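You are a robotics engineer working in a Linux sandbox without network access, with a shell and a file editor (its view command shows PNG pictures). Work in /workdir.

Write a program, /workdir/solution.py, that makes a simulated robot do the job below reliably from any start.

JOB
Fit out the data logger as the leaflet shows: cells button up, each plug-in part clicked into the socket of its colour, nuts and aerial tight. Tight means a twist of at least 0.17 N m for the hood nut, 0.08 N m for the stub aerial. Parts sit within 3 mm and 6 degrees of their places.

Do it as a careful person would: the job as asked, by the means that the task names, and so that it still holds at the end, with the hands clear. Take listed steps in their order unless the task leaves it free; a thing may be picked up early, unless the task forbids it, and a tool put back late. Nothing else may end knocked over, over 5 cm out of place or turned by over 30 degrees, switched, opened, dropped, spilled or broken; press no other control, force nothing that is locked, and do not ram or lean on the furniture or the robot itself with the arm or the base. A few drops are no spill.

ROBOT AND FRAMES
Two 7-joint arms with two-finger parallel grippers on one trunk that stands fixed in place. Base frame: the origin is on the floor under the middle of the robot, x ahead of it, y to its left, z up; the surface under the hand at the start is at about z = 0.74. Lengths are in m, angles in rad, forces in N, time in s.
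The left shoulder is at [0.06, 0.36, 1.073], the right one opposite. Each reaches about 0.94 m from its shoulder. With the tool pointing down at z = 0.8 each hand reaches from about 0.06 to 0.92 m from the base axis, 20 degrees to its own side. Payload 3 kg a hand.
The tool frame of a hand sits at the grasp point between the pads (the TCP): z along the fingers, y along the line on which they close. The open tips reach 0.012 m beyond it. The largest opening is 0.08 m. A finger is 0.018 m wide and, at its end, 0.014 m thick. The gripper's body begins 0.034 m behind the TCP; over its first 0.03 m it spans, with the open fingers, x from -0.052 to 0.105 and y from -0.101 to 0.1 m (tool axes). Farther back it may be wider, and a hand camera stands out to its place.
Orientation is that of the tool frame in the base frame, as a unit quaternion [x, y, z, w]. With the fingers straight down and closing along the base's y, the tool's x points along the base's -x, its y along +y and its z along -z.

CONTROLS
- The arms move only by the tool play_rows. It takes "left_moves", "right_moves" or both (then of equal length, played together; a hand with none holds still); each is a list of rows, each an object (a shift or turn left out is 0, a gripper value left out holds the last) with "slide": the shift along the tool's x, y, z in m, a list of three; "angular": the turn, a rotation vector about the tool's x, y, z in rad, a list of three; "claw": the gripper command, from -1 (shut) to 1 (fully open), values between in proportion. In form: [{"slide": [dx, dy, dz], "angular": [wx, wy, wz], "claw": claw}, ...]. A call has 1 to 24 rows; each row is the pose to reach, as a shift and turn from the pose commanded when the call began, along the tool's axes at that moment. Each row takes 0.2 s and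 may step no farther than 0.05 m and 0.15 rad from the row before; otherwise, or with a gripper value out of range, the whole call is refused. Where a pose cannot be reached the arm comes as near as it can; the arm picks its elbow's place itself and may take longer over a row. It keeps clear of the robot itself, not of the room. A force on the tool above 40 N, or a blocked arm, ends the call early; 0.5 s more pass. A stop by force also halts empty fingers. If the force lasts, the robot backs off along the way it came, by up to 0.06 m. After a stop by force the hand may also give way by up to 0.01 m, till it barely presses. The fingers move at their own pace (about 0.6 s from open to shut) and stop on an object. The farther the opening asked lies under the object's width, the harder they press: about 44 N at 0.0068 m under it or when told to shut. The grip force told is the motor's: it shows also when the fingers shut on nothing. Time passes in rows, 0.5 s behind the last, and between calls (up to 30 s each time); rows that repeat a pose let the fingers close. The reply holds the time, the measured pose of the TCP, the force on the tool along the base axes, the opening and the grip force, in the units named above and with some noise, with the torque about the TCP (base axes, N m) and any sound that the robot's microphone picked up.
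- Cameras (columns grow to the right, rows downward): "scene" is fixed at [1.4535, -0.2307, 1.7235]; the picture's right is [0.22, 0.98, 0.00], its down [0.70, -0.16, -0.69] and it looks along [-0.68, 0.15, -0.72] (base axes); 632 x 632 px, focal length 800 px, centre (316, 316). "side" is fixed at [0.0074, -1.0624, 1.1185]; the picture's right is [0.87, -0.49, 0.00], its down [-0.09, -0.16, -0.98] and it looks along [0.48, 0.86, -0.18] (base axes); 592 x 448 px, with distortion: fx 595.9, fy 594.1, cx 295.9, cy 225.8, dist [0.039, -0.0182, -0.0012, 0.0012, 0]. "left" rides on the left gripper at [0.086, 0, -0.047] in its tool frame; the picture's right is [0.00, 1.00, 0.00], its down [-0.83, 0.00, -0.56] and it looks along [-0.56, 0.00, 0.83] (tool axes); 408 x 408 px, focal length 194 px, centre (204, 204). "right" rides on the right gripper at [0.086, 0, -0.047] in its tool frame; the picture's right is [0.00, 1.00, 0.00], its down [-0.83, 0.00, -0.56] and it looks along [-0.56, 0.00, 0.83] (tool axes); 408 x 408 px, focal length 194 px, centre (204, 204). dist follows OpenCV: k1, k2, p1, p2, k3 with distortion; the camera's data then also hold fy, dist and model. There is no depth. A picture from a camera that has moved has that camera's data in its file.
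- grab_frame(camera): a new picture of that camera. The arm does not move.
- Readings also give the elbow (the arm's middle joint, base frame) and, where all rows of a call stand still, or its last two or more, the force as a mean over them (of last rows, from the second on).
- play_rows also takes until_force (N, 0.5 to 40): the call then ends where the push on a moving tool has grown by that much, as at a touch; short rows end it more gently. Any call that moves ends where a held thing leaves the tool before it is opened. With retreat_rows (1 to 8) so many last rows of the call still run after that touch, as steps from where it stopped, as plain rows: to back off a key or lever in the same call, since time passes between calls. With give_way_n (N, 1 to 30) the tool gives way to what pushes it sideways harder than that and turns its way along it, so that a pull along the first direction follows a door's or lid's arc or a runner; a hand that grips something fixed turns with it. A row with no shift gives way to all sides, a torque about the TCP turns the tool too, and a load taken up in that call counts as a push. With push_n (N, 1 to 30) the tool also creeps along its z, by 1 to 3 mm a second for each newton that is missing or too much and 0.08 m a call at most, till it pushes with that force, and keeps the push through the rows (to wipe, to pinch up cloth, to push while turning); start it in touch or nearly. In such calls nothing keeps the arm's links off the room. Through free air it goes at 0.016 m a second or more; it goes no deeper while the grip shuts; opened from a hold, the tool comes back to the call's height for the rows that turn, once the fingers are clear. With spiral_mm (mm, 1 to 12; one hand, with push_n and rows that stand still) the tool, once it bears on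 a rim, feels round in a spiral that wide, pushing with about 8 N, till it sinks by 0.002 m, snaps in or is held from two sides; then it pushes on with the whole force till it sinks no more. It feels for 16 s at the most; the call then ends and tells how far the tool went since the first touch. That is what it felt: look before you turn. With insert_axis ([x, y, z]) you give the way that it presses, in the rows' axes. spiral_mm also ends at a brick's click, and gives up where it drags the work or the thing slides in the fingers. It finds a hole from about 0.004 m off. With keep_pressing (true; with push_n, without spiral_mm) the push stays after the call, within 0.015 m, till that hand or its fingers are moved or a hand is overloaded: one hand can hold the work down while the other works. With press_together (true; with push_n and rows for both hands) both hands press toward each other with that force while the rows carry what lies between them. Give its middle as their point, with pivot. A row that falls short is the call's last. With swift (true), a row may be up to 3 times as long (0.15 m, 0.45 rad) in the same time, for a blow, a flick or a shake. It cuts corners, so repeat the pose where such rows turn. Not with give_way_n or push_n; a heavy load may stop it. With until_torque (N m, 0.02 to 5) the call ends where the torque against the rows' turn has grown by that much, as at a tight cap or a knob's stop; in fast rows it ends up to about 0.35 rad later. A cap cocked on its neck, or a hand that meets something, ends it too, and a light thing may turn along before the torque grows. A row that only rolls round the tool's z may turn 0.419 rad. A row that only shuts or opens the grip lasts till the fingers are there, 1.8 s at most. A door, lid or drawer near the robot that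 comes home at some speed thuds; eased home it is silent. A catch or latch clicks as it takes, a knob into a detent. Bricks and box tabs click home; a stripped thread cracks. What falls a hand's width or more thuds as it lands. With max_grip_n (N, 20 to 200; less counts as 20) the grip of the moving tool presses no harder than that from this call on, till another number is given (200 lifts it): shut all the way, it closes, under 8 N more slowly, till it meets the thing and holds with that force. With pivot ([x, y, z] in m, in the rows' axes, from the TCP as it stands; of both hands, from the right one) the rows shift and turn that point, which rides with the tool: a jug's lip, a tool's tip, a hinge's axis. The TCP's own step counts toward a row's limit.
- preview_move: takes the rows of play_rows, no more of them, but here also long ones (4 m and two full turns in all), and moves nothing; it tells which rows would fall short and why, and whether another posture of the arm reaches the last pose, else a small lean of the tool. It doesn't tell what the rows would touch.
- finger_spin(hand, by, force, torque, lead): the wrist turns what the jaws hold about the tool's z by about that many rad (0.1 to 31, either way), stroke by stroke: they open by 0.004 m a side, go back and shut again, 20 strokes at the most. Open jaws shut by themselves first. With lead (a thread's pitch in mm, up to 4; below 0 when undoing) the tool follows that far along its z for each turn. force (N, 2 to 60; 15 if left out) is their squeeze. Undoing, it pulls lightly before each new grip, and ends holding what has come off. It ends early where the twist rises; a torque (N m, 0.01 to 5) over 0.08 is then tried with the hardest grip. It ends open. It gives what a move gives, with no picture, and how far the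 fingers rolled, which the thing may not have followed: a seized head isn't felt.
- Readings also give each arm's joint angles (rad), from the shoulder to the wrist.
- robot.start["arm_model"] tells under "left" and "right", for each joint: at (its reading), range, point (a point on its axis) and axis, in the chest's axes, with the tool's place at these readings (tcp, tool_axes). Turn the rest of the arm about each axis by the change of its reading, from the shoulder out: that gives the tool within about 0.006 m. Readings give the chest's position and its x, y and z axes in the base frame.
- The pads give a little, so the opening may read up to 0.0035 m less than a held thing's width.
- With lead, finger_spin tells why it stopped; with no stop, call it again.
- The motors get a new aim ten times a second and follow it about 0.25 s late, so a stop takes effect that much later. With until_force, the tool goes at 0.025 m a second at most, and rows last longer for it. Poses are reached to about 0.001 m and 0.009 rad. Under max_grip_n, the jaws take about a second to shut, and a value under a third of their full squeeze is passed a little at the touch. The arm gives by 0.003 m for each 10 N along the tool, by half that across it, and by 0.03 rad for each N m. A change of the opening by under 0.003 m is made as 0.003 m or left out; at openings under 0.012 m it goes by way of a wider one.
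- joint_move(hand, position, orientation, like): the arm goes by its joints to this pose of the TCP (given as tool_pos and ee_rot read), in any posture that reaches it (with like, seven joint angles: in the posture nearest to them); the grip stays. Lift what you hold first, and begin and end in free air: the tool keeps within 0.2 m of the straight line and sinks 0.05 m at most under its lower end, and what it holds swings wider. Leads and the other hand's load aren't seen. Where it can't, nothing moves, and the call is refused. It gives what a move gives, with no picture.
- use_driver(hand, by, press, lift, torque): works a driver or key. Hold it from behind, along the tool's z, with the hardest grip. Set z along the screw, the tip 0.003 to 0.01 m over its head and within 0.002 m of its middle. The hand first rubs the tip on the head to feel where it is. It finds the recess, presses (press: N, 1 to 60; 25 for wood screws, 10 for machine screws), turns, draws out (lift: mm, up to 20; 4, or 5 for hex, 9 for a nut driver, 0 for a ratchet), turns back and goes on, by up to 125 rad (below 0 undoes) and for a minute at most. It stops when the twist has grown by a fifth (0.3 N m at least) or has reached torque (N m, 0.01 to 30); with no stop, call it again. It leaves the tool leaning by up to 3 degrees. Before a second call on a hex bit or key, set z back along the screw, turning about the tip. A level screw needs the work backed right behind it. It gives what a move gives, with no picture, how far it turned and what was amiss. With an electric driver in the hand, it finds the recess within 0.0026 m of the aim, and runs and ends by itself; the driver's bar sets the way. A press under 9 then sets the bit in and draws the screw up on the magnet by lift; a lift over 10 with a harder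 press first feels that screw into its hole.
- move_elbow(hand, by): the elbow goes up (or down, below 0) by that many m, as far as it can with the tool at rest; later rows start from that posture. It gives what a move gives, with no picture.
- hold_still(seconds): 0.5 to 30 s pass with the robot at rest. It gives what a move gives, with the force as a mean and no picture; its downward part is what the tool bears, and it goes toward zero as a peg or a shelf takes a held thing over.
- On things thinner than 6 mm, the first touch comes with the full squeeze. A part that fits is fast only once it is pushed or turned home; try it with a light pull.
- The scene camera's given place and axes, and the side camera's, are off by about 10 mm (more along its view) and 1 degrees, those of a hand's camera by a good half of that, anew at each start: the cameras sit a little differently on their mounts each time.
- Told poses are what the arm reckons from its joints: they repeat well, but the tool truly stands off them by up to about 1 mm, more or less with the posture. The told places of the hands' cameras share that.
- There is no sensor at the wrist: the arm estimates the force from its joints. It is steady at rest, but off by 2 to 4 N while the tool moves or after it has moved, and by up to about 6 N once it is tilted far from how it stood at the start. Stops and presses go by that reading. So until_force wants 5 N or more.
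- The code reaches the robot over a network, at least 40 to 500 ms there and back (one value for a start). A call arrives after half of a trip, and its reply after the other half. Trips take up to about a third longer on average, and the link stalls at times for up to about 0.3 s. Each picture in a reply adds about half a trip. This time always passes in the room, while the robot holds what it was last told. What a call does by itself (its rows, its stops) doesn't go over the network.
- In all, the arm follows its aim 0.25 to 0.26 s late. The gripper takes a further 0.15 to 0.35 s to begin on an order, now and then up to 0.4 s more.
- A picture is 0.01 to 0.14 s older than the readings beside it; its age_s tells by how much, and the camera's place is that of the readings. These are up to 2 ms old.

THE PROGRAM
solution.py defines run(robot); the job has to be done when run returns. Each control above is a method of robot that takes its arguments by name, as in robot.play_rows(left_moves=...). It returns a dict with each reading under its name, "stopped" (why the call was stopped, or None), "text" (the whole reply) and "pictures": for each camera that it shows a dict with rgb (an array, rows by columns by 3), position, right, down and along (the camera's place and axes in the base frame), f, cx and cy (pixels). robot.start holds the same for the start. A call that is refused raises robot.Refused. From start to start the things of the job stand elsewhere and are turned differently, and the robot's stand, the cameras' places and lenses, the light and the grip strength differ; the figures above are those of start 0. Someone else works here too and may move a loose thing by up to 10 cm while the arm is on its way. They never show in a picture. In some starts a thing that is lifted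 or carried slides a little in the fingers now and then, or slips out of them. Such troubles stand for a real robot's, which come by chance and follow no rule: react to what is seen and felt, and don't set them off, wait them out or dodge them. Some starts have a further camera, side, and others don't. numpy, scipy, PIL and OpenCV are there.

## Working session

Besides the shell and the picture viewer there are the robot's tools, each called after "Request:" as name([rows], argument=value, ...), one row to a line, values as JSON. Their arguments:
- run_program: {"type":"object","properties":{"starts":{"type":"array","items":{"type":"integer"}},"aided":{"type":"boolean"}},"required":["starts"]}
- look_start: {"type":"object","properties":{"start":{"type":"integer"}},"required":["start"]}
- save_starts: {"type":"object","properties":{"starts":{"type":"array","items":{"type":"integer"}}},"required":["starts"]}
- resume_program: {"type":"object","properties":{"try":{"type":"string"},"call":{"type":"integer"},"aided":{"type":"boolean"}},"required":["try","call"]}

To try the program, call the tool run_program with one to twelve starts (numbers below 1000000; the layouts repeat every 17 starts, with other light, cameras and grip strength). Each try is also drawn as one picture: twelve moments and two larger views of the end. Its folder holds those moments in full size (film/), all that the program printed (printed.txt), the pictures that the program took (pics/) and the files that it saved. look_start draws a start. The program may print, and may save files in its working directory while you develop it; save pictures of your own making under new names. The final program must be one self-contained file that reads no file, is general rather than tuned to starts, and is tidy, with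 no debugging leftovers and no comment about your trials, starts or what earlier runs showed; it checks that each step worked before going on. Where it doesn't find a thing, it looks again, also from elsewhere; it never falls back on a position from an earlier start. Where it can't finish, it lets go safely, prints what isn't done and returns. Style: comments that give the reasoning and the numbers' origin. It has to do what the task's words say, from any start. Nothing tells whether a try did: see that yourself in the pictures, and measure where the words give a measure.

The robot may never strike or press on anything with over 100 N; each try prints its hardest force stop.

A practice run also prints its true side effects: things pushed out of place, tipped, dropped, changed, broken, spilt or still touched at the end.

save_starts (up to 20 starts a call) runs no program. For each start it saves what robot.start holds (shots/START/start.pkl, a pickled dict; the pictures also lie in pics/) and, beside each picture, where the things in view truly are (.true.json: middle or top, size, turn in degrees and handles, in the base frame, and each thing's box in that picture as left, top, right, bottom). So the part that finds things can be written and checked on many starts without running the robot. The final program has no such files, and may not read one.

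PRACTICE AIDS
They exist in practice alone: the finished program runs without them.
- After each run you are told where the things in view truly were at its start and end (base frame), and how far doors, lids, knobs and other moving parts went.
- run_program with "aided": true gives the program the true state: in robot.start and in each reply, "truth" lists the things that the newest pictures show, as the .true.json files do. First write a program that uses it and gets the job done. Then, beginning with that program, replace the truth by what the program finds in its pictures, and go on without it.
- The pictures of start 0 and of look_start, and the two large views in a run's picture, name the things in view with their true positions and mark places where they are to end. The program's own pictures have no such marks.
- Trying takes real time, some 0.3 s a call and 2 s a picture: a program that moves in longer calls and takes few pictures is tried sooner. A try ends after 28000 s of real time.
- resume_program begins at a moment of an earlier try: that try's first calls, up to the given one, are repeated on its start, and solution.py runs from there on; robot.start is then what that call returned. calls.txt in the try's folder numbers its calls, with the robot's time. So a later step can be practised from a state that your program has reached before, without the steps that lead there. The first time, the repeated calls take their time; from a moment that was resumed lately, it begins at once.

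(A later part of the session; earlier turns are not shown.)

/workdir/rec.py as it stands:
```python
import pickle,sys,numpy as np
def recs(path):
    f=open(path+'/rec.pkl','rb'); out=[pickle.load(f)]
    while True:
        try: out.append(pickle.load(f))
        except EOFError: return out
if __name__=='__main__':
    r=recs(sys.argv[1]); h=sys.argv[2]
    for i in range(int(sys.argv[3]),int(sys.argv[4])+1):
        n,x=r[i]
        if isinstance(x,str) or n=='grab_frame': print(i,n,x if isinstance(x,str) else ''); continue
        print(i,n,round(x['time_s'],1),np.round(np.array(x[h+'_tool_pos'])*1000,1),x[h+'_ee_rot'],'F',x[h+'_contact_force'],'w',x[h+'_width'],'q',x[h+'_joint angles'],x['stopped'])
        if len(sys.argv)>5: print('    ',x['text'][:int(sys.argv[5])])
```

```bash
cd /workdir && cat src/j_job.py
```

```text
# ---------------------------------------------------------------- the job

# The twist to reach in N m: half as much again as asked for, since the wrist only estimates it.
TWISTS = {NUT: 0.25, AERIAL: 0.12}
# Push fits take up to about 25 N, and the force reads up to 6 N off; over 40 N the robot backs away.
FIRM = 32


class Seating:
    """A part that stands in its seat but is not known to be home, and how it got there."""

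    def __init__(self, arm, seat, clicks):
        self.arm, self.part, self.seat, self.clicks = arm, arm.held, seat, clicks
        self.hand = seat @ inverse(arm.hold)
        self.felt_home = False


class Job(Workshop):
    """Carries out the steps."""

    def __init__(self, robot):
        super().__init__(robot)
        self.seating = None   # of the part that was fitted last, until it is confirmed
        self.doubted = None   # where a last look lately failed to see a part

    @property
    def todo(self):
        return STEPS[len(self.fitted) - bool(self.seating):]

    def run(self):
        self.find_base()
        views = [view for arm in self.arms for view in self.calibrate(arm)]
        self.persist(partial(self.take_stock, views))
        self.persist(self.secure_board)
        while self.todo:
            self.persist(self.advance)

    def take_stock(self, views):
        """A part that doesn't show yet is looked for again when its turn comes."""
        self.survey(views)
        return True

    def persist(self, action):
        """Repeats an action until it is through, with a fresh look after every trouble."""
        shaken = False
        for _ in range(14):
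            try:
                if shaken:
                    self.let_go()
                    self.seek_gone()
                    self.survey()
                    shaken = False
                if action():
                    return
            except Trouble as trouble:
                print(f"{self.todo[0].name}: {trouble}")
                self.gone += [trouble.gone] if trouble.gone else []
                shaken = True
        raise Trouble("too many attempts have failed")

    def let_go(self):
        for arm in self.arms:
            if arm.held:
                self.park(arm)

    def clear_hands(self):
        """Puts down what is held and takes the hands out of the way, as far as that can be done."""
        for action in (self.let_go, *(partial(self.rest, arm) for arm in self.arms)):
            try:
                action()
            except Trouble as trouble:
                print(f"While clearing the hands: {trouble}")

    def seat_of(self, step):
        host = next((part for part in self.fitted if part.kind is step.host), self.base)
        return host, host.pose @ step.seat

    def candidates(self, kind):
        parts = [part for part in self.loose if part.kind is kind]
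        if not parts:
            raise Trouble(f"no {kind.name} is to be seen")
        return parts

    def secure_board(self):
        """Brings the board nearer if, once the cells stand in the way, no hand could take it well."""
        board = self.candidates(BOARD)[0]
        *before, step = STEPS[:[step.kind for step in STEPS].index(BOARD) + 1]
        used = [part for part in self.loose if part.kind in (CELL, CANISTER, BOARD)]
        room = Room(self.kit, self.things(used) + [Part(s.kind, self.kit @ s.seat) for s in before])
        plan = best_plan(self.arms, board, {"fit": 0}, room, self.kit @ step.seat)
        if plan.arm and (plan.grasp.cost < 3.5 or board.moves):
            return True
        self.fetch(board)
        return False

    def advance(self):
        """Works on the next step; tells whether its part is fitted now."""
        step = self.todo[0]
        if self.seating:
            self.drive_home(step)
        else:
            # What has fallen onto the logger is cleared away first.
            strays = [part for part in self.loose
                      if BASE.solids[0].gap(carry(inverse(self.kit), part.place) * (1, 1, 0)) < 10 * MM]
            parts = strays[:1] or self.candidates(step.kind)
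            part = parts[0] if len(parts) == 1 else min(parts, key=lambda part: self.plan(part, step).cost)
            arm = self.fetch(part, step if part.kind is step.kind else None)
            if not arm:
                return False
            self.fit(arm, step)
        self.confirm(step)
        return True

    # ------------------------------------------------------------ taking parts

    def plan(self, part, step, without=()):
        """The cheapest plan to fit a part in a step, or, failing that, to move it to a better place."""
        # Moving a part is a detour, and all the more so if it has not helped before.
        detour = 4 + 4 * part.moves if step else 0
        roles = {**({"fit": 0, "give": 0} if step else {}), "move": detour, "free": detour + 4}
        return best_plan(self.arms, part, roles, self.room([part, *without]), step and self.seat_of(step)[1])

    def in_the_way(self, part, step, cost):
        """The neighbour whose removal makes the part cheaper to get than that cost, if any."""
        def gap(other):
            return other.shape.gap(carry(inverse(other.pose), part.place)).item()

        near = sorted((other for other in self.loose
                       if other is not part and other.moves < 2 and gap(other) < 0.12), key=gap)[:6]
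        efforts = [self.plan(other, None).cost + 4 + 4 * other.moves + 6 * other.kind.is_large for other in near]
        totals = [effort + self.plan(part, step, [other]).cost if effort < cost else np.inf
                  for effort, other in zip(efforts, near)]
        if min(totals, default=np.inf) < cost:
            return near[np.argmin(totals)]
        # Where no single one helps, they go one by one.
        return next((other for effort, other in zip(efforts, near) if effort < cost == np.inf), None)

    def fetch(self, part, step=None):
        """Gives the arm that holds the part ready to fit; None where a part was only moved."""
        views, plan = self.size_up(part, step)
        neighbour = self.in_the_way(part, step, plan.cost) if plan.cost > 7 else None
        if neighbour:
            views, plan = self.size_up(neighbour, None)
        if not plan.arm:
            raise Trouble(f"no hand can get at the {part.name}")
        self.pick(plan.arm, plan.grasp, views)
        if plan.role in ("move", "free"):
            self.park(plan.arm)
            return None
        return self.hand_over(plan.arm, step) if plan.role == "give" else plan.arm

    def size_up(self, part, step):
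        views = self.inspect(part)
        if not views:
            raise Trouble(f"the {part.name} is not where it was", part)
        return views, self.plan(part, step)

    def pick(self, arm, grasp, views):
        part = grasp.part
        on_part, before = inverse(part.pose) @ grasp.pose, part.pose
        self.travel(arm, shift(z=40 * MM) @ grasp.pose, grasp.opening)
        # A last look shows whether someone has moved the part, and this posture's own small error.
        last = self.look(arm)
        search = self.search([last], [part])
        if search.track(part, (2, 2, 0.4), (0.1, 0.1, 3)) > 0.05 and distance(part.pose, before) < 4 * MM:
            fit_edges(part, [*views, last], leeway((2, 2, 0.3), (0.1, 0.1, 3)), search.known, (1.5,))
        else:
            part.pose = before
            # A part that was found in the same place again is merely hard to see from here.
            if self.doubted is None or distance(self.doubted, before) > 3 * MM:
                self.doubted = before
                self.loose.remove(part)
                raise Trouble(f"the {part.name} seems to have moved", part)
        goal = part.pose @ on_part
        goal[2, 3] = grasp.pose[2, 3]
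        # The arm's own error is the same along one line, so the second move takes it out.
        arm.move(shift(z=22 * MM) @ goal, speed=0.06)
        arm.feel_to(goal)
        self.close_on(arm, grasp)
        self.loose.remove(part)
        arm.take(part, grasp.hold)
        arm.move(shift(z=25 * MM) @ arm.pose, speed=0.06)

    def close_on(self, arm, grasp):
        arm.shut()
        width = arm.width
        if not -grasp.slack < width - grasp.width < 3 * MM:
            arm.open(grasp.opening)
            raise Trouble(f"the fingers closed to {width / MM:.0f} mm, not {grasp.width / MM:.0f} mm")

    def check_hold(self, arm, views, also=()):
        """Measures how the part sits in the fingers, where it may have slid or swivelled."""
        part, tool, hold = arm.held, arm.pose, arm.hold
        search = self.search(views, also=also)
        # A slight swivel is more likely an error of the picture: then only the shift is taken.
        for swivel in (3 if part.kind.is_large else 8, 0.3):
            part.pose = tool @ hold
            if search.track(part, (1.5, 0.2, 3), (0.3, swivel, 0.3), tool[:3, :3]) > presence(part.kind):
                arm.hold = inverse(tool) @ part.pose
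            if np.linalg.norm(difference(arm.hold, hold)[3:]) > (1.5 if part.kind.is_large else 5) * DEG:
                break
        part.pose = tool @ arm.hold

    def hand_over(self, giver, step):
        """Passes a part held by its foot to the other hand, which takes it by its head."""
        part, taker = giver.held, self.rig.other(giver)
        plan = handover(giver, part.kind, giver.hold, giver.width, self.seat_of(step)[1], self.room())
        if plan is None:
            raise Trouble(f"the {part.name} can't be handed over as it is held")
        grasp = plan.grasp
        self.travel(giver, plan.offer)
        ready = grasp.pose @ shift(z=-45 * MM)
        self.carry_over(taker, shift(y=taker.side * 0.09) @ ready, grasp.opening)
        taker.move(ready)
        try:
            views = [self.look(giver), self.look(taker)]
            self.check_hold(giver, views, [view.hand for view in views])
            goal = giver.pose @ giver.hold @ inverse(grasp.hold)
            if hands_gap(giver.width, inverse(giver.pose) @ goal, grasp.opening) < 1 * MM:
                raise Trouble(f"the {part.name} has slid too far to be handed over")
            taker.move(goal @ shift(z=-22 * MM), speed=0.06)
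            taker.feel_to(goal)
            self.close_on(taker, grasp)
            giver.held = None
            taker.take(part, grasp.hold)
            giver.open(giver.width + 18 * MM)
        finally:
            taker.move(taker.pose @ shift(z=-50 * MM), speed=0.1)
            giver.move(shift(y=giver.side * 0.1) @ giver.pose)
        return taker

    def park(self, arm):
        """Puts the held part down on a free place."""
        part = arm.held
        self.travel(arm, shift(z=30 * MM) @ parking(arm, self.kit, self.room()))
        self.check_hold(arm, [self.look(arm)])
        goal = parking(arm, self.kit, self.room())
        self.travel(arm, shift(z=12 * MM) @ goal)
        arm.move(shift(z=-3 * MM) @ goal, until_force=TOUCH)
        part.pose, part.moves = arm.pose @ arm.hold, part.moves + 1
        self.loose.append(part)
        arm.release()

    # ------------------------------------------------------------ fitting parts

    def fit(self, arm, step):
        """Brings the held part into its seat, pushes or turns it home and lets go."""
        part, clicks = arm.held, self.rig.clicks
        for _ in range(3):
            seat = self.aim(arm, step)
            if self.insert(arm, step, seat @ inverse(arm.hold)):
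                break
            arm.withdraw()
        else:
            raise Trouble(f"the {part.name} finds no way in")
        part.pose, self.seating, arm.held = seat, Seating(arm, seat, clicks), None
        self.fitted.append(part)
        if part.kind in TWISTS:
            self.tighten(arm, TWISTS[part.kind])
        else:
            arm.release()

    def aim(self, arm, step):
        """Holds the part above its seat and looks at both; gives the seat as seen from there."""
        part, (host, seat) = arm.held, self.seat_of(step)
        _, seat = placing(arm, part.kind, arm.hold, arm.width, seat, self.room())
        if seat is None:
            raise Trouble(f"the hand has no room to fit the {part.name}")
        self.travel(arm, shift(z=step.entry + 16 * MM) @ seat @ inverse(arm.hold))
        view = self.look(arm)
        self.check_hold(arm, [view])
        # Seen from this very posture, the host is off by the same millimetre as the hand.
        seen = Thing(host.shape, host.pose)
        fit_edges(seen, [view], leeway((1, 1, 0.3), (0.05, 0.05, 0.4)), [part, *self.things([host])])
        return seen.pose @ inverse(host.pose) @ seat

    def insert(self, arm, step, goal):
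        """Lowers the hand to the goal, feeling for the hole and pushing; tells whether the part is in."""
        def depth():
            return step.entry - (arm.pose[2, 3] - goal[2, 3])

        clicks = self.rig.clicks
        arm.move(shift(z=step.entry + 6 * MM) @ goal, speed=0.04)
        arm.move(shift(z=-1 * MM) @ goal, until_force=TOUCH)
        # On a rim the pads give by a millimetre at the first touch, and by two under a firm push.
        for on_rim, trust in ((1.3 * MM, 0.5), (2.5 * MM, 1), (2.5 * MM, 0)):
            if depth() < on_rim:
                arm.feel_round()
            if step.kind in TWISTS:
                if depth() > 2.5 * MM:
                    break
                continue
            # Feeling round drags the hand aside, so the hole lies between there and the aim.
            aside = (arm.pose - goal)[:2, 3] * (1 - trust)
            arm.push(shift(*aside) @ goal, 15 if step.kind.is_large else FIRM)
            if self.rig.clicks > clicks or not step.clicks and depth() > step.entry - 2 * MM:
                return True
        return depth() > 2.5 * MM

    def tighten(self, arm, twist):
        """Turns a nut or the aerial until the twist rises, then tries it again in a harder grip."""
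        tight = False
        try:
            for _ in range(7):   # a call turns by some 16 rad, and a nut needs 38
                why = self.rig.call("finger_spin", hand=arm.name, by=1 if tight else 31,
                                    force=45 if tight else 28, torque=twist, lead=1.0)
                if tight and "torque asked" in why:
                    return
                if "no room" in why:
                    break
                tight = "torque asked" in why
                arm.unwind()
            raise Trouble("it doesn't get tight")
        finally:
            arm.release()

    def drive_home(self, step):
        """Works a part the rest of the way in where it stands; pulling it out could lift its host."""
        seating = self.seating
        arm, part = seating.arm, seating.part
        if part.kind in TWISTS:
            self.rest(arm)   # by that way the arm comes back in a fresh posture
            self.travel(arm, shift(z=30 * MM) @ seating.hand, 2 * part.shape.corners[:, 0].max() + 10 * MM)
            arm.feel_to(seating.hand)
            self.tighten(arm, TWISTS[part.kind])
            seating.felt_home = True
        else:
            top = carry(seating.seat, part.shape.corners[:, 2].max() * Z)
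            goal = hand_pose(top + FINGER_REACH * Z, lean_and_yaw(seating.hand)[1])
            self.travel(arm, shift(z=step.entry + 10 * MM) @ goal, 0)
            arm.move(goal, until_force=TOUCH)
            arm.push(goal, FIRM + 2)
            seating.felt_home = arm.pose[2, 3] < goal[2, 3] + 2.2 * MM
            arm.withdraw()

    def confirm(self, step):
        """Makes sure that the part is home: by its click, or else by looking."""
        seating = self.seating
        part, seat = seating.part, seating.seat

        def errors(views):
            """Whether the part is off its seat, and whether it stands too high."""
            part.pose = seat
            quality = self.search(views, [part]).track(part, (1, 1, 5), 1 if large else (2, 2, 1))
            *aside, above = part.place - seat[:3, 3]
            tilted = angle_between(part.pose[:3, 2], seat[:3, 2]) > 5 * DEG
            return quality < presence(part.kind) or np.hypot(*aside) > 3 * MM or tilted, above > 2.5 * MM

        large = part.kind.is_large
        if not (step.clicks and self.rig.clicks > seating.clicks):
            views = [self.look(seating.arm)]
            # One view will do for a small part that looks right.
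            off, high = errors(views)
            if large or off or high:
                off, high = errors(views + self.look_round(part))
            if off or high and large:
                self.seating = None
                raise Trouble(f"the {part.name} is not in its place", self.fitted.pop())
            if (high or step.clicks) and not seating.felt_home:
                raise Trouble(f"the {part.name} is not home yet")
        part.pose = frame((*part.place[:2], seat[2, 3]), swing(part.pose[:3, 2], Z) @ part.pose[:3, :3])
        self.seating = None


def run(robot):
    job = Job(robot)
    try:
        job.run()
    except Trouble as trouble:
        print(f"Giving up, as {trouble}. Not done: {', '.join(step.name for step in job.todo)}.")
    finally:
        if job.base:
            job.clear_hands()
```

```bash
cd /workdir && cat devwrap.py 2>/dev/null || cat src/devwrap.py; cat build.sh; cat lib.py; cat drops.json
```

```text
# ================= development harness (not part of the final program)
import pickle, time as _time, traceback, os
np.set_printoptions(precision=1, suppress=True, linewidth=200)
class _D: robot=None; truth=None; log=None; calls=0; job=None; pics=0; t=0; rec=[]
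def L(*a): print(f'[{_D.t:6.1f} c{_D.calls} p{_D.pics}]',*a,file=_D.log,flush=True)
_KN={'lithium cell':CELL,'desiccant canister':CANISTER,'blade fuse':MODULES[2],'memory module':MODULES[1],'radio module':MODULES[0],'hood nut':NUT,'circuit board':BOARD,'logger hood':HOOD}
def _err(p):
    if not _D.truth or not hasattr(p,'kind'): return ''
    c=[t for t in _D.truth if _KN.get(t['name']) is p.kind or (t['name']=='terminal plug' and p.kind in PLUGS)]
    if not c: return ''
    mid=carry(p.pose,p.shape.middle); t=min(c,key=lambda t:np.linalg.norm(t['centre']-mid))
    return f" ERR {(mid-t['centre'])*1000} tilt {angle_between(p.pose[:3,2],Z)/DEG:.0f}/{t['tilt']}"
def _d6(d): return np.r_[d[:3]*1000,d[3:]/DEG]
class _Proxy:
    def __init__(s,r): s._r=r; s.start=r.start; s.Refused=r.Refused
    def __getattr__(s,n):
        f=getattr(s._r,n)
        def g(**k):
            _D.calls+=1
            try: r=f(**k)
            except s._r.Refused as e: L('REFUSED',n,str(e)[:300]); L('   args',k); pickle.dump((n,str(e)),_D.recf); raise
            rr={a:b for a,b in r.items() if a not in('pictures',)}
            if n=='grab_frame':
                _D.pics+=1; _D.truth=r.get('truth')
                rr['pictures']={c:{**p,'rgb':cv2.imencode('.png',np.asarray(p['rgb']))[1]} for c,p in r['pictures'].items() if c==k['camera']}
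            else: _D.t=r['time_s']
            _D.rec.append((n,rr)); pickle.dump((n,rr),_D.recf); _D.recf.flush()
            extra=[l for l in r['text'].split('\n') if any(w in l for w in('heard','went since','rolled','felt','short','note'))]
            opts={a:b for a,b in k.items() if not a.endswith('_moves') and a not in('seconds','camera','max_grip_n','insert_axis','position','orientation','like')}
            if r['stopped'] or extra or (opts and list(opts) not in(['until_force'],['hand'])):
                h=k.get('hand') or ('left' if 'left_moves' in k else 'right')
                L('   call',n,opts,'->',r['stopped'],extra,np.array(r[h+'_tool_pos'])*1000,'F',r[h+'_contact_force'],'w',r[h+'_width'])
            return r
        return g
def _wrap(cls,name,after=None,before=None):
    f=getattr(cls,name)
    def g(self,*a,**k):
        pre=before(self,*a,**k) if before else None
        try: r=f(self,*a,**k)
        except Trouble as e:
            if not getattr(e,'seen',0): e.seen=1; L('TROUBLE in',name,':',e)
            raise
        if after: after(self,r,pre,*a,**k)
        return r
    setattr(cls,name,g)
def _pl(p):
    if p.arm is None: return 'NONE'
    g=p.grasp; l,y=lean_and_yaw(g.pose)
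    return f'{g.part.name} {p.arm.name} {p.role} cost {p.cost:.1f}/{g.cost:.1f} yaw {y/DEG:.0f} lean {np.linalg.norm(l)/DEG:.0f} w {g.width*1000:.0f}/{g.opening*1000:.0f} at {g.pose[:3,3]*1000}'
def _pp(p): return f'{p.name} {p.place*1000} q {getattr(p,"quality",0):.2f}{_err(p)}'
_wrap(Search,'track',lambda s,r,pre,p,sh,tu,axes=np.eye(3):L('   track',p.name,'moved',_d6(np.kron(np.eye(2),axes).T@difference(p.pose,pre)),f'q {p.quality:.2f}',_err(p)),lambda s,p,*a,**k:p.pose)
_wrap(Workshop,'inspect',lambda s,r,pre,p:L('  inspect',len(r),_pp(p),'moved',round(distance(pre,p.pose)*1000,1)),lambda s,p:p.pose)
_wrap(Workshop,'survey',lambda s,r,pre,*a:pre and L('  survey missing',[k.name for k in s.missing()]),lambda s,*a:s.missing())
_wrap(Search,'find',lambda s,r,pre,k,m,reach,ph=None:ph is not None and [L('  found',len(r),'of',len(k),'in',len(s.views),'views')]+[L('     ' if len(k)>5 else '  +',_pp(p)) for p in r])
_wrap(Workshop,'calibrate',lambda s,r,pre,a:L('  calibrate',a.name,len(r),difference(a.mount,a.told_mount)*1000,s.base.place*1000))
_wrap(Job,'pick',None,lambda s,a,g,v:L('  pick',_pl(_D.plans.get(id(g)))))
_D.plans={}
_wrap(Job,'plan',lambda s,r,pre,*a:_D.plans.__setitem__(id(r.grasp),r))
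_wrap(Job,'hand_over',lambda s,r,pre,*a:L('  handed over w',r.width))
_wrap(Job,'park',lambda s,r,pre,a:L('  parked',_pp(s.loose[-1])))
_wrap(Arm,'push',lambda a,r,pre,g,f:L('  push: before',pre,'after',(a.pose-g)[:3,3]*1000,'click' if a.rig.clicks>_D.clicks else ''),lambda a,g,f:(a.pose-g)[:3,3]*1000)
_wrap(Job,'insert',lambda s,r,pre,a,st,g:L('  inserted',r,(a.pose-g)[:3,3]*1000),lambda s,a,st,g:setattr(_D,'clicks',s.rig.clicks))
_wrap(Job,'confirm',lambda s,r,pre,st:L('  FITTED',st.name))
for _n in('fit','tighten','fetch','drive_home'): _wrap(Job,_n)
for _n in('travel','seek_gone'): _wrap(Workshop,_n)
_KINDS=[s.kind for s in STEPS]; _D.clicks=0
def _snap(j):
    L('STEP',j.todo[0].name,f'cpu {_time.process_time():.0f}'); _D.job=j
    if j.seating: return
    st=dict(base=j.base.pose,loose=[(_KINDS.index(p.kind),p.pose,p.moves) for p in j.loose],fitted=[(_KINDS.index(p.kind),p.pose,0) for p in j.fitted],
            arms=[{k:v for k,v in a.__dict__.items() if k not in('rig','held')} for a in j.arms],calls=_D.calls,reading={k:v for k,v in j.rig.reading.items() if k!='pictures'})
    pickle.dump(st,open(f'state{_D.calls:04}.pkl','wb'))
_wrap(Job,'advance',None,_snap)
def _restore(robot,st):
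    j=Job.__new__(Job); j.rig=Rig.__new__(Rig); j.rig.robot=robot; j.rig.reading=st['reading']; j.arms=j.rig.arms=[Arm.__new__(Arm) for _ in range(2)]
    for a,d in zip(j.arms,st['arms']): a.__dict__.update(d); a.rig=j.rig; a.held=None
    j.base=Thing(BASE,st['base']); j.doubted=j.seating=None; j.gone=[]; j.phantoms=[]; j.rig.clicks=0
    def mk(i,p,m): q=Part(_KINDS[i],p); q.moves=m; return q
    j.loose=[mk(*x) for x in st['loose']]; j.fitted=[mk(*x) for x in st['fitted']]
    return j
# development: a step that fails four times is skipped, so that one try shows more
def _persist(self,action):
    bad=0; shaken=False
    for _ in range(14):
        try:
            if shaken: self.let_go(); self.seek_gone(); self.survey(); shaken=False
            if action(): return
        except Trouble as trouble:
            if not getattr(trouble,'seen',0): L('TROUBLE',trouble)
            self.gone+=[trouble.gone] if trouble.gone else []
            bad+=1; shaken=True; _D.bad+='left the fingers' not in str(trouble)
            if bad==4 or _D.bad>9 or 'to be seen' in str(trouble): break
    L('SKIPPED',self.todo[0].name); print('SKIPPED',self.todo[0].name)
    if _D.bad>9 or self.todo[0].kind in (BOARD,HOOD) or action!=self.advance: raise Trouble('dev stop')
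    self.let_go(); self.gone.clear()
    k=self.todo[0].kind
    if self.seating: self.seating=None
    elif k not in self.missing():
        p=[p for p in self.loose if p.kind is k][0]; self.loose.remove(p); self.fitted.append(p)
    else: self.fitted.append(Part(k,shift(2,2,0)))
_D.bad=0
Job.persist=_persist
# development: lets go of a carried part on purpose, to practise the recovery. drops.json: {start: {step name: share of the last swing}}
_D.drops={}; _D.aiming=False
_aim=Job.aim
def _aim2(self,arm,step):
    _D.aiming=step.name
    try: return _aim(self,arm,step)
    finally: _D.aiming=None
Job.aim=_aim2
_swing=Arm.swing_to
def _swing2(self,goal):
    if self.held and _D.aiming in _D.drops:
        t=_D.drops.pop(_D.aiming); q=self.solve(self.pose)
        q=self.read('joint angles') if q is None else q
        _swing(self,self.forward(q+t*(self.solve(goal)-q))[0]); L('  TEST DROP',self.held.name,self.pose[:3,3]*1000)
        self.rig.robot.play_rows(**{self.name+'_moves':[{'claw':min(1,2*(self.width+0.008)/WIDEST-1)},{},{}]})
        self.play([{'claw':-1}])
    _swing(self,goal)
Arm.swing_to=_swing2
_run=run
def run(robot):
    import json,re
    _D.log=open('log.txt','w'); _D.recf=open('rec.pkl','wb')
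    pickle.dump({k:v for k,v in robot.start.items()},_D.recf)
    n=re.findall(r'start(\d+)',os.getcwd())[-1]
    if os.path.exists('/workdir/drops.json'): _D.drops=json.load(open('/workdir/drops.json')).get(n,{})
    robot=_Proxy(robot)
    try:
        if robot.start.get('time_s',1)>0:
            st=pickle.load(open('/workdir/resume.pkl','rb')); _D.calls=st['calls']; j=_restore(robot,st)
            j.rig.call('hold_still',seconds=0.5)
            if os.path.exists('/workdir/hook.py'): exec(open('/workdir/hook.py').read(),dict(globals(),j=j))
            else:
                try:
                    while j.todo: j.persist(j.advance)
                except Trouble as e: print('gave up',e)
                j.clear_hands()
        else: _run(robot)
    except BaseException:
        L(traceback.format_exc()); print('CRASH',traceback.format_exc()[-300:])
    L('END',f'cpu {_time.process_time():.0f}')
#!/bin/bash
# build.sh dev|final
cd /workdir; cat src/*.py > solution.py
[ "$1" = dev ] && cat devwrap.py >> solution.py
mkdir -p bak; cp solution.py bak/$(date +%d_%H%M%S)_$1.py
python -c "import ast;ast.parse(open('solution.py').read())"; wc -l solution.py
# offline helpers: loads src/*.py into this namespace
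import glob,pickle,time,sys
for _f in sorted(glob.glob('/workdir/src/*.py')): exec(compile(open(_f).read(),_f,'exec'))
np.set_printoptions(precision=2,suppress=True,linewidth=170)
def load(path):
    kit,start,log=pickle.load(open(path+'/log.pkl','rb'))
    class Rb: pass
    Rb.start=start; rig=Rig(Rb); out=[]
    for tag,h,r,s in log:
        rig.reading=s; a=rig.arms[h=='right']; v=View(a,r['pictures'][h]); v.tag=tag; v.truth=r.get('truth'); v.raw=r['pictures'][h]['rgb']; out.append(v)
    return kit,rig,out
def draw(v,things,sc=3,crop=None,flip=True):
    im=cv2.resize(v.raw[:,:,::-1],None,fx=sc,fy=sc,interpolation=cv2.INTER_CUBIC).copy()
    for t in things:
        i,_=t.shape.visible_edges(carry(inverse(t.pose),v.eye))
        for p in v.project(carry(t.pose,t.shape.points[i])):
            if abs(p).max()<2000: cv2.circle(im,tuple(np.round((p+0.5)*sc-0.5).astype(int)),1 if sc>2.5 else 0,(0,255,0),-1)
    if crop is not None:
        c=v.project(crop[0]); r=crop[1]*v.f/np.linalg.norm(crop[0]-v.eye)
        im=cv2.getRectSubPix(im,(int(2*r*sc),int(2*r*sc)),tuple(np.clip(c,0,407)*sc))
    return im[::-1,::-1] if flip else im
def tile(ims,cols,size,name='v/a.png',tags=None):
    o=[]
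    for i,im in enumerate(ims):
        k=min(size/im.shape[1],size/im.shape[0]); r=cv2.resize(im,None,fx=k,fy=k,interpolation=cv2.INTER_AREA if k<1 else cv2.INTER_LINEAR)[:size,:size]
        if r.ndim==2: r=np.dstack([r]*3)
        c=np.zeros((size,size,3),np.uint8); c[:r.shape[0],:r.shape[1]]=r
        if tags: cv2.putText(c,str(tags[i]),(3,14),0,0.45,(0,255,255),1)
        o.append(c)
    while len(o)%cols: o.append(o[0]*0)
    cv2.imwrite('/workdir/'+name,np.vstack([np.hstack(o[i:i+cols]) for i in range(0,len(o),cols)]))
def calibrated(n,run='009'):
    import os
    kit,rig,vs=load(f'/workdir/runs/{run}_start{n}')
    f=f'/workdir/v/cal_{run}_{n}.pkl'
    if not os.path.exists(f):
        out=[]
        for a in rig.arms:
            mine=[v for v in vs if v.arm is a and v.tag in('start','base','hood','survey')]
            bv=[v for v in mine if v.tag=='base']
            rough_mount(a,mine); base=Thing(BASE,max([rough_kit(v) for v in bv],key=lambda f:f[0])[1])
            print(fit_mount(a,base,bv)); out.append((a.mount,base.pose))
        pickle.dump(out,open(f,'wb'))
    out=pickle.load(open(f,'rb'))
    for a,o in zip(rig.arms,out): a.mount=o[0]
    rig.kit=out[0][1]
    return kit,rig,vs
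KN={'lithium cell':CELL,'desiccant canister':CANISTER,'blade fuse':MODULES[2],'memory module':MODULES[1],'radio module':MODULES[0],'hood nut':NUT,'circuit board':BOARD,'logger hood':HOOD}
def truths(truth):
    out=[];k=3
    for t in truth:
        if t['name']=='terminal plug': out.append((PLUGS[k],t)); k-=1
        elif t['name'] in KN: out.append((KN[t['name']],t))
    return out
def compare(p,truth):
    c=[t for k,t in truths(truth) if k is p.kind]
    if not c: return f'{p.name[:8]:8} {p.pose[:3,3]*1000} tilt {angle_between(p.pose[:3,2],Z)/DEG:.0f}'
    mid=carry(p.pose,p.shape.middle)
    t=min(c,key=lambda t:np.linalg.norm(t['centre']-mid))
    dy=(heading(p.pose[:,0])/DEG-t['yaw']+90)%180-90
    return f"{p.name[:8]:8} {(mid-t['centre'])*1000} tilt {angle_between(p.pose[:3,2],Z)/DEG:.0f}/{t['tilt']} dyaw {dy:.0f}"
def errors(p,truth):
    c=[t for k,t in truths(truth) if k is p.kind]
    if not c: return None
    mid=carry(p.pose,p.shape.middle)
    t=min(c,key=lambda t:np.linalg.norm(t['centre']-mid))
    tilt=angle_between(p.pose[:3,2],Z)/DEG
    return np.linalg.norm(mid-t['centre'])*1000,abs(tilt-t['tilt'])
def show(p,truth,lim=(2.5,9)):
    e=errors(p,truth)
    if e is None or e[0]>lim[0] or e[1]>lim[1] or p.quality<0.3: print('   ',compare(p,truth),round(p.quality,2))
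from rec import recs
def replay(path,upto=10**9):
    """views of a dev run, by call number; mounts from the first state file"""
    import os
    r=recs(path)
    class Rb: start=r[0]
    rig=Rig(Rb); st=pickle.load(open(sorted(glob.glob(path+'/state*.pkl'))[0],'rb'))
    for a,d in zip(rig.arms,st['arms']): a.mount=d['mount']; a.light=d['light']
    out={}
    for i,(n,x) in enumerate(r[1:upto+1],1):
        if isinstance(x,str): continue
        if n=='grab_frame':
            (h,p),=x['pictures'].items(); p={**p,'rgb':cv2.imdecode(p['rgb'],1)}
            v=View(rig.arms[h=='right'],p); v.raw=p['rgb']; v.truth=x.get('truth'); v.call=i; out[i]=v
        else: rig.reading=x
    rig.kit=st['base']
    return rig,out
def state(path,call):
    f=[f for f in sorted(glob.glob(path+'/state*.pkl')) if int(f[-8:-4])<=call][-1]
    st=pickle.load(open(f,'rb')); K=[s.kind for s in STEPS]
    w=Job.__new__(Job); w.base=Thing(BASE,st['base']); w.gone=[]; w.phantoms=[]; w.seating=w.doubted=None
    def mk(i,p,m): q=Part(K[i],p); q.moves=m; return q
    w.loose=[mk(*x[:3]) for x in st['loose']]; w.fitted=[mk(*x[:3]) for x in st['fitted']]
    return w
{"1":{"cell 2":0.9,"blue plug":0.85,"nut 1":0.8},
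 "6":{"white plug":0.8,"hood":0.5,"aerial":0.85},
 "10":{"circuit board":0.7,"memory module":0.85},
 "11":{"desiccant canister":0.8,"radio module":0.9,"hood":0.9}}
```

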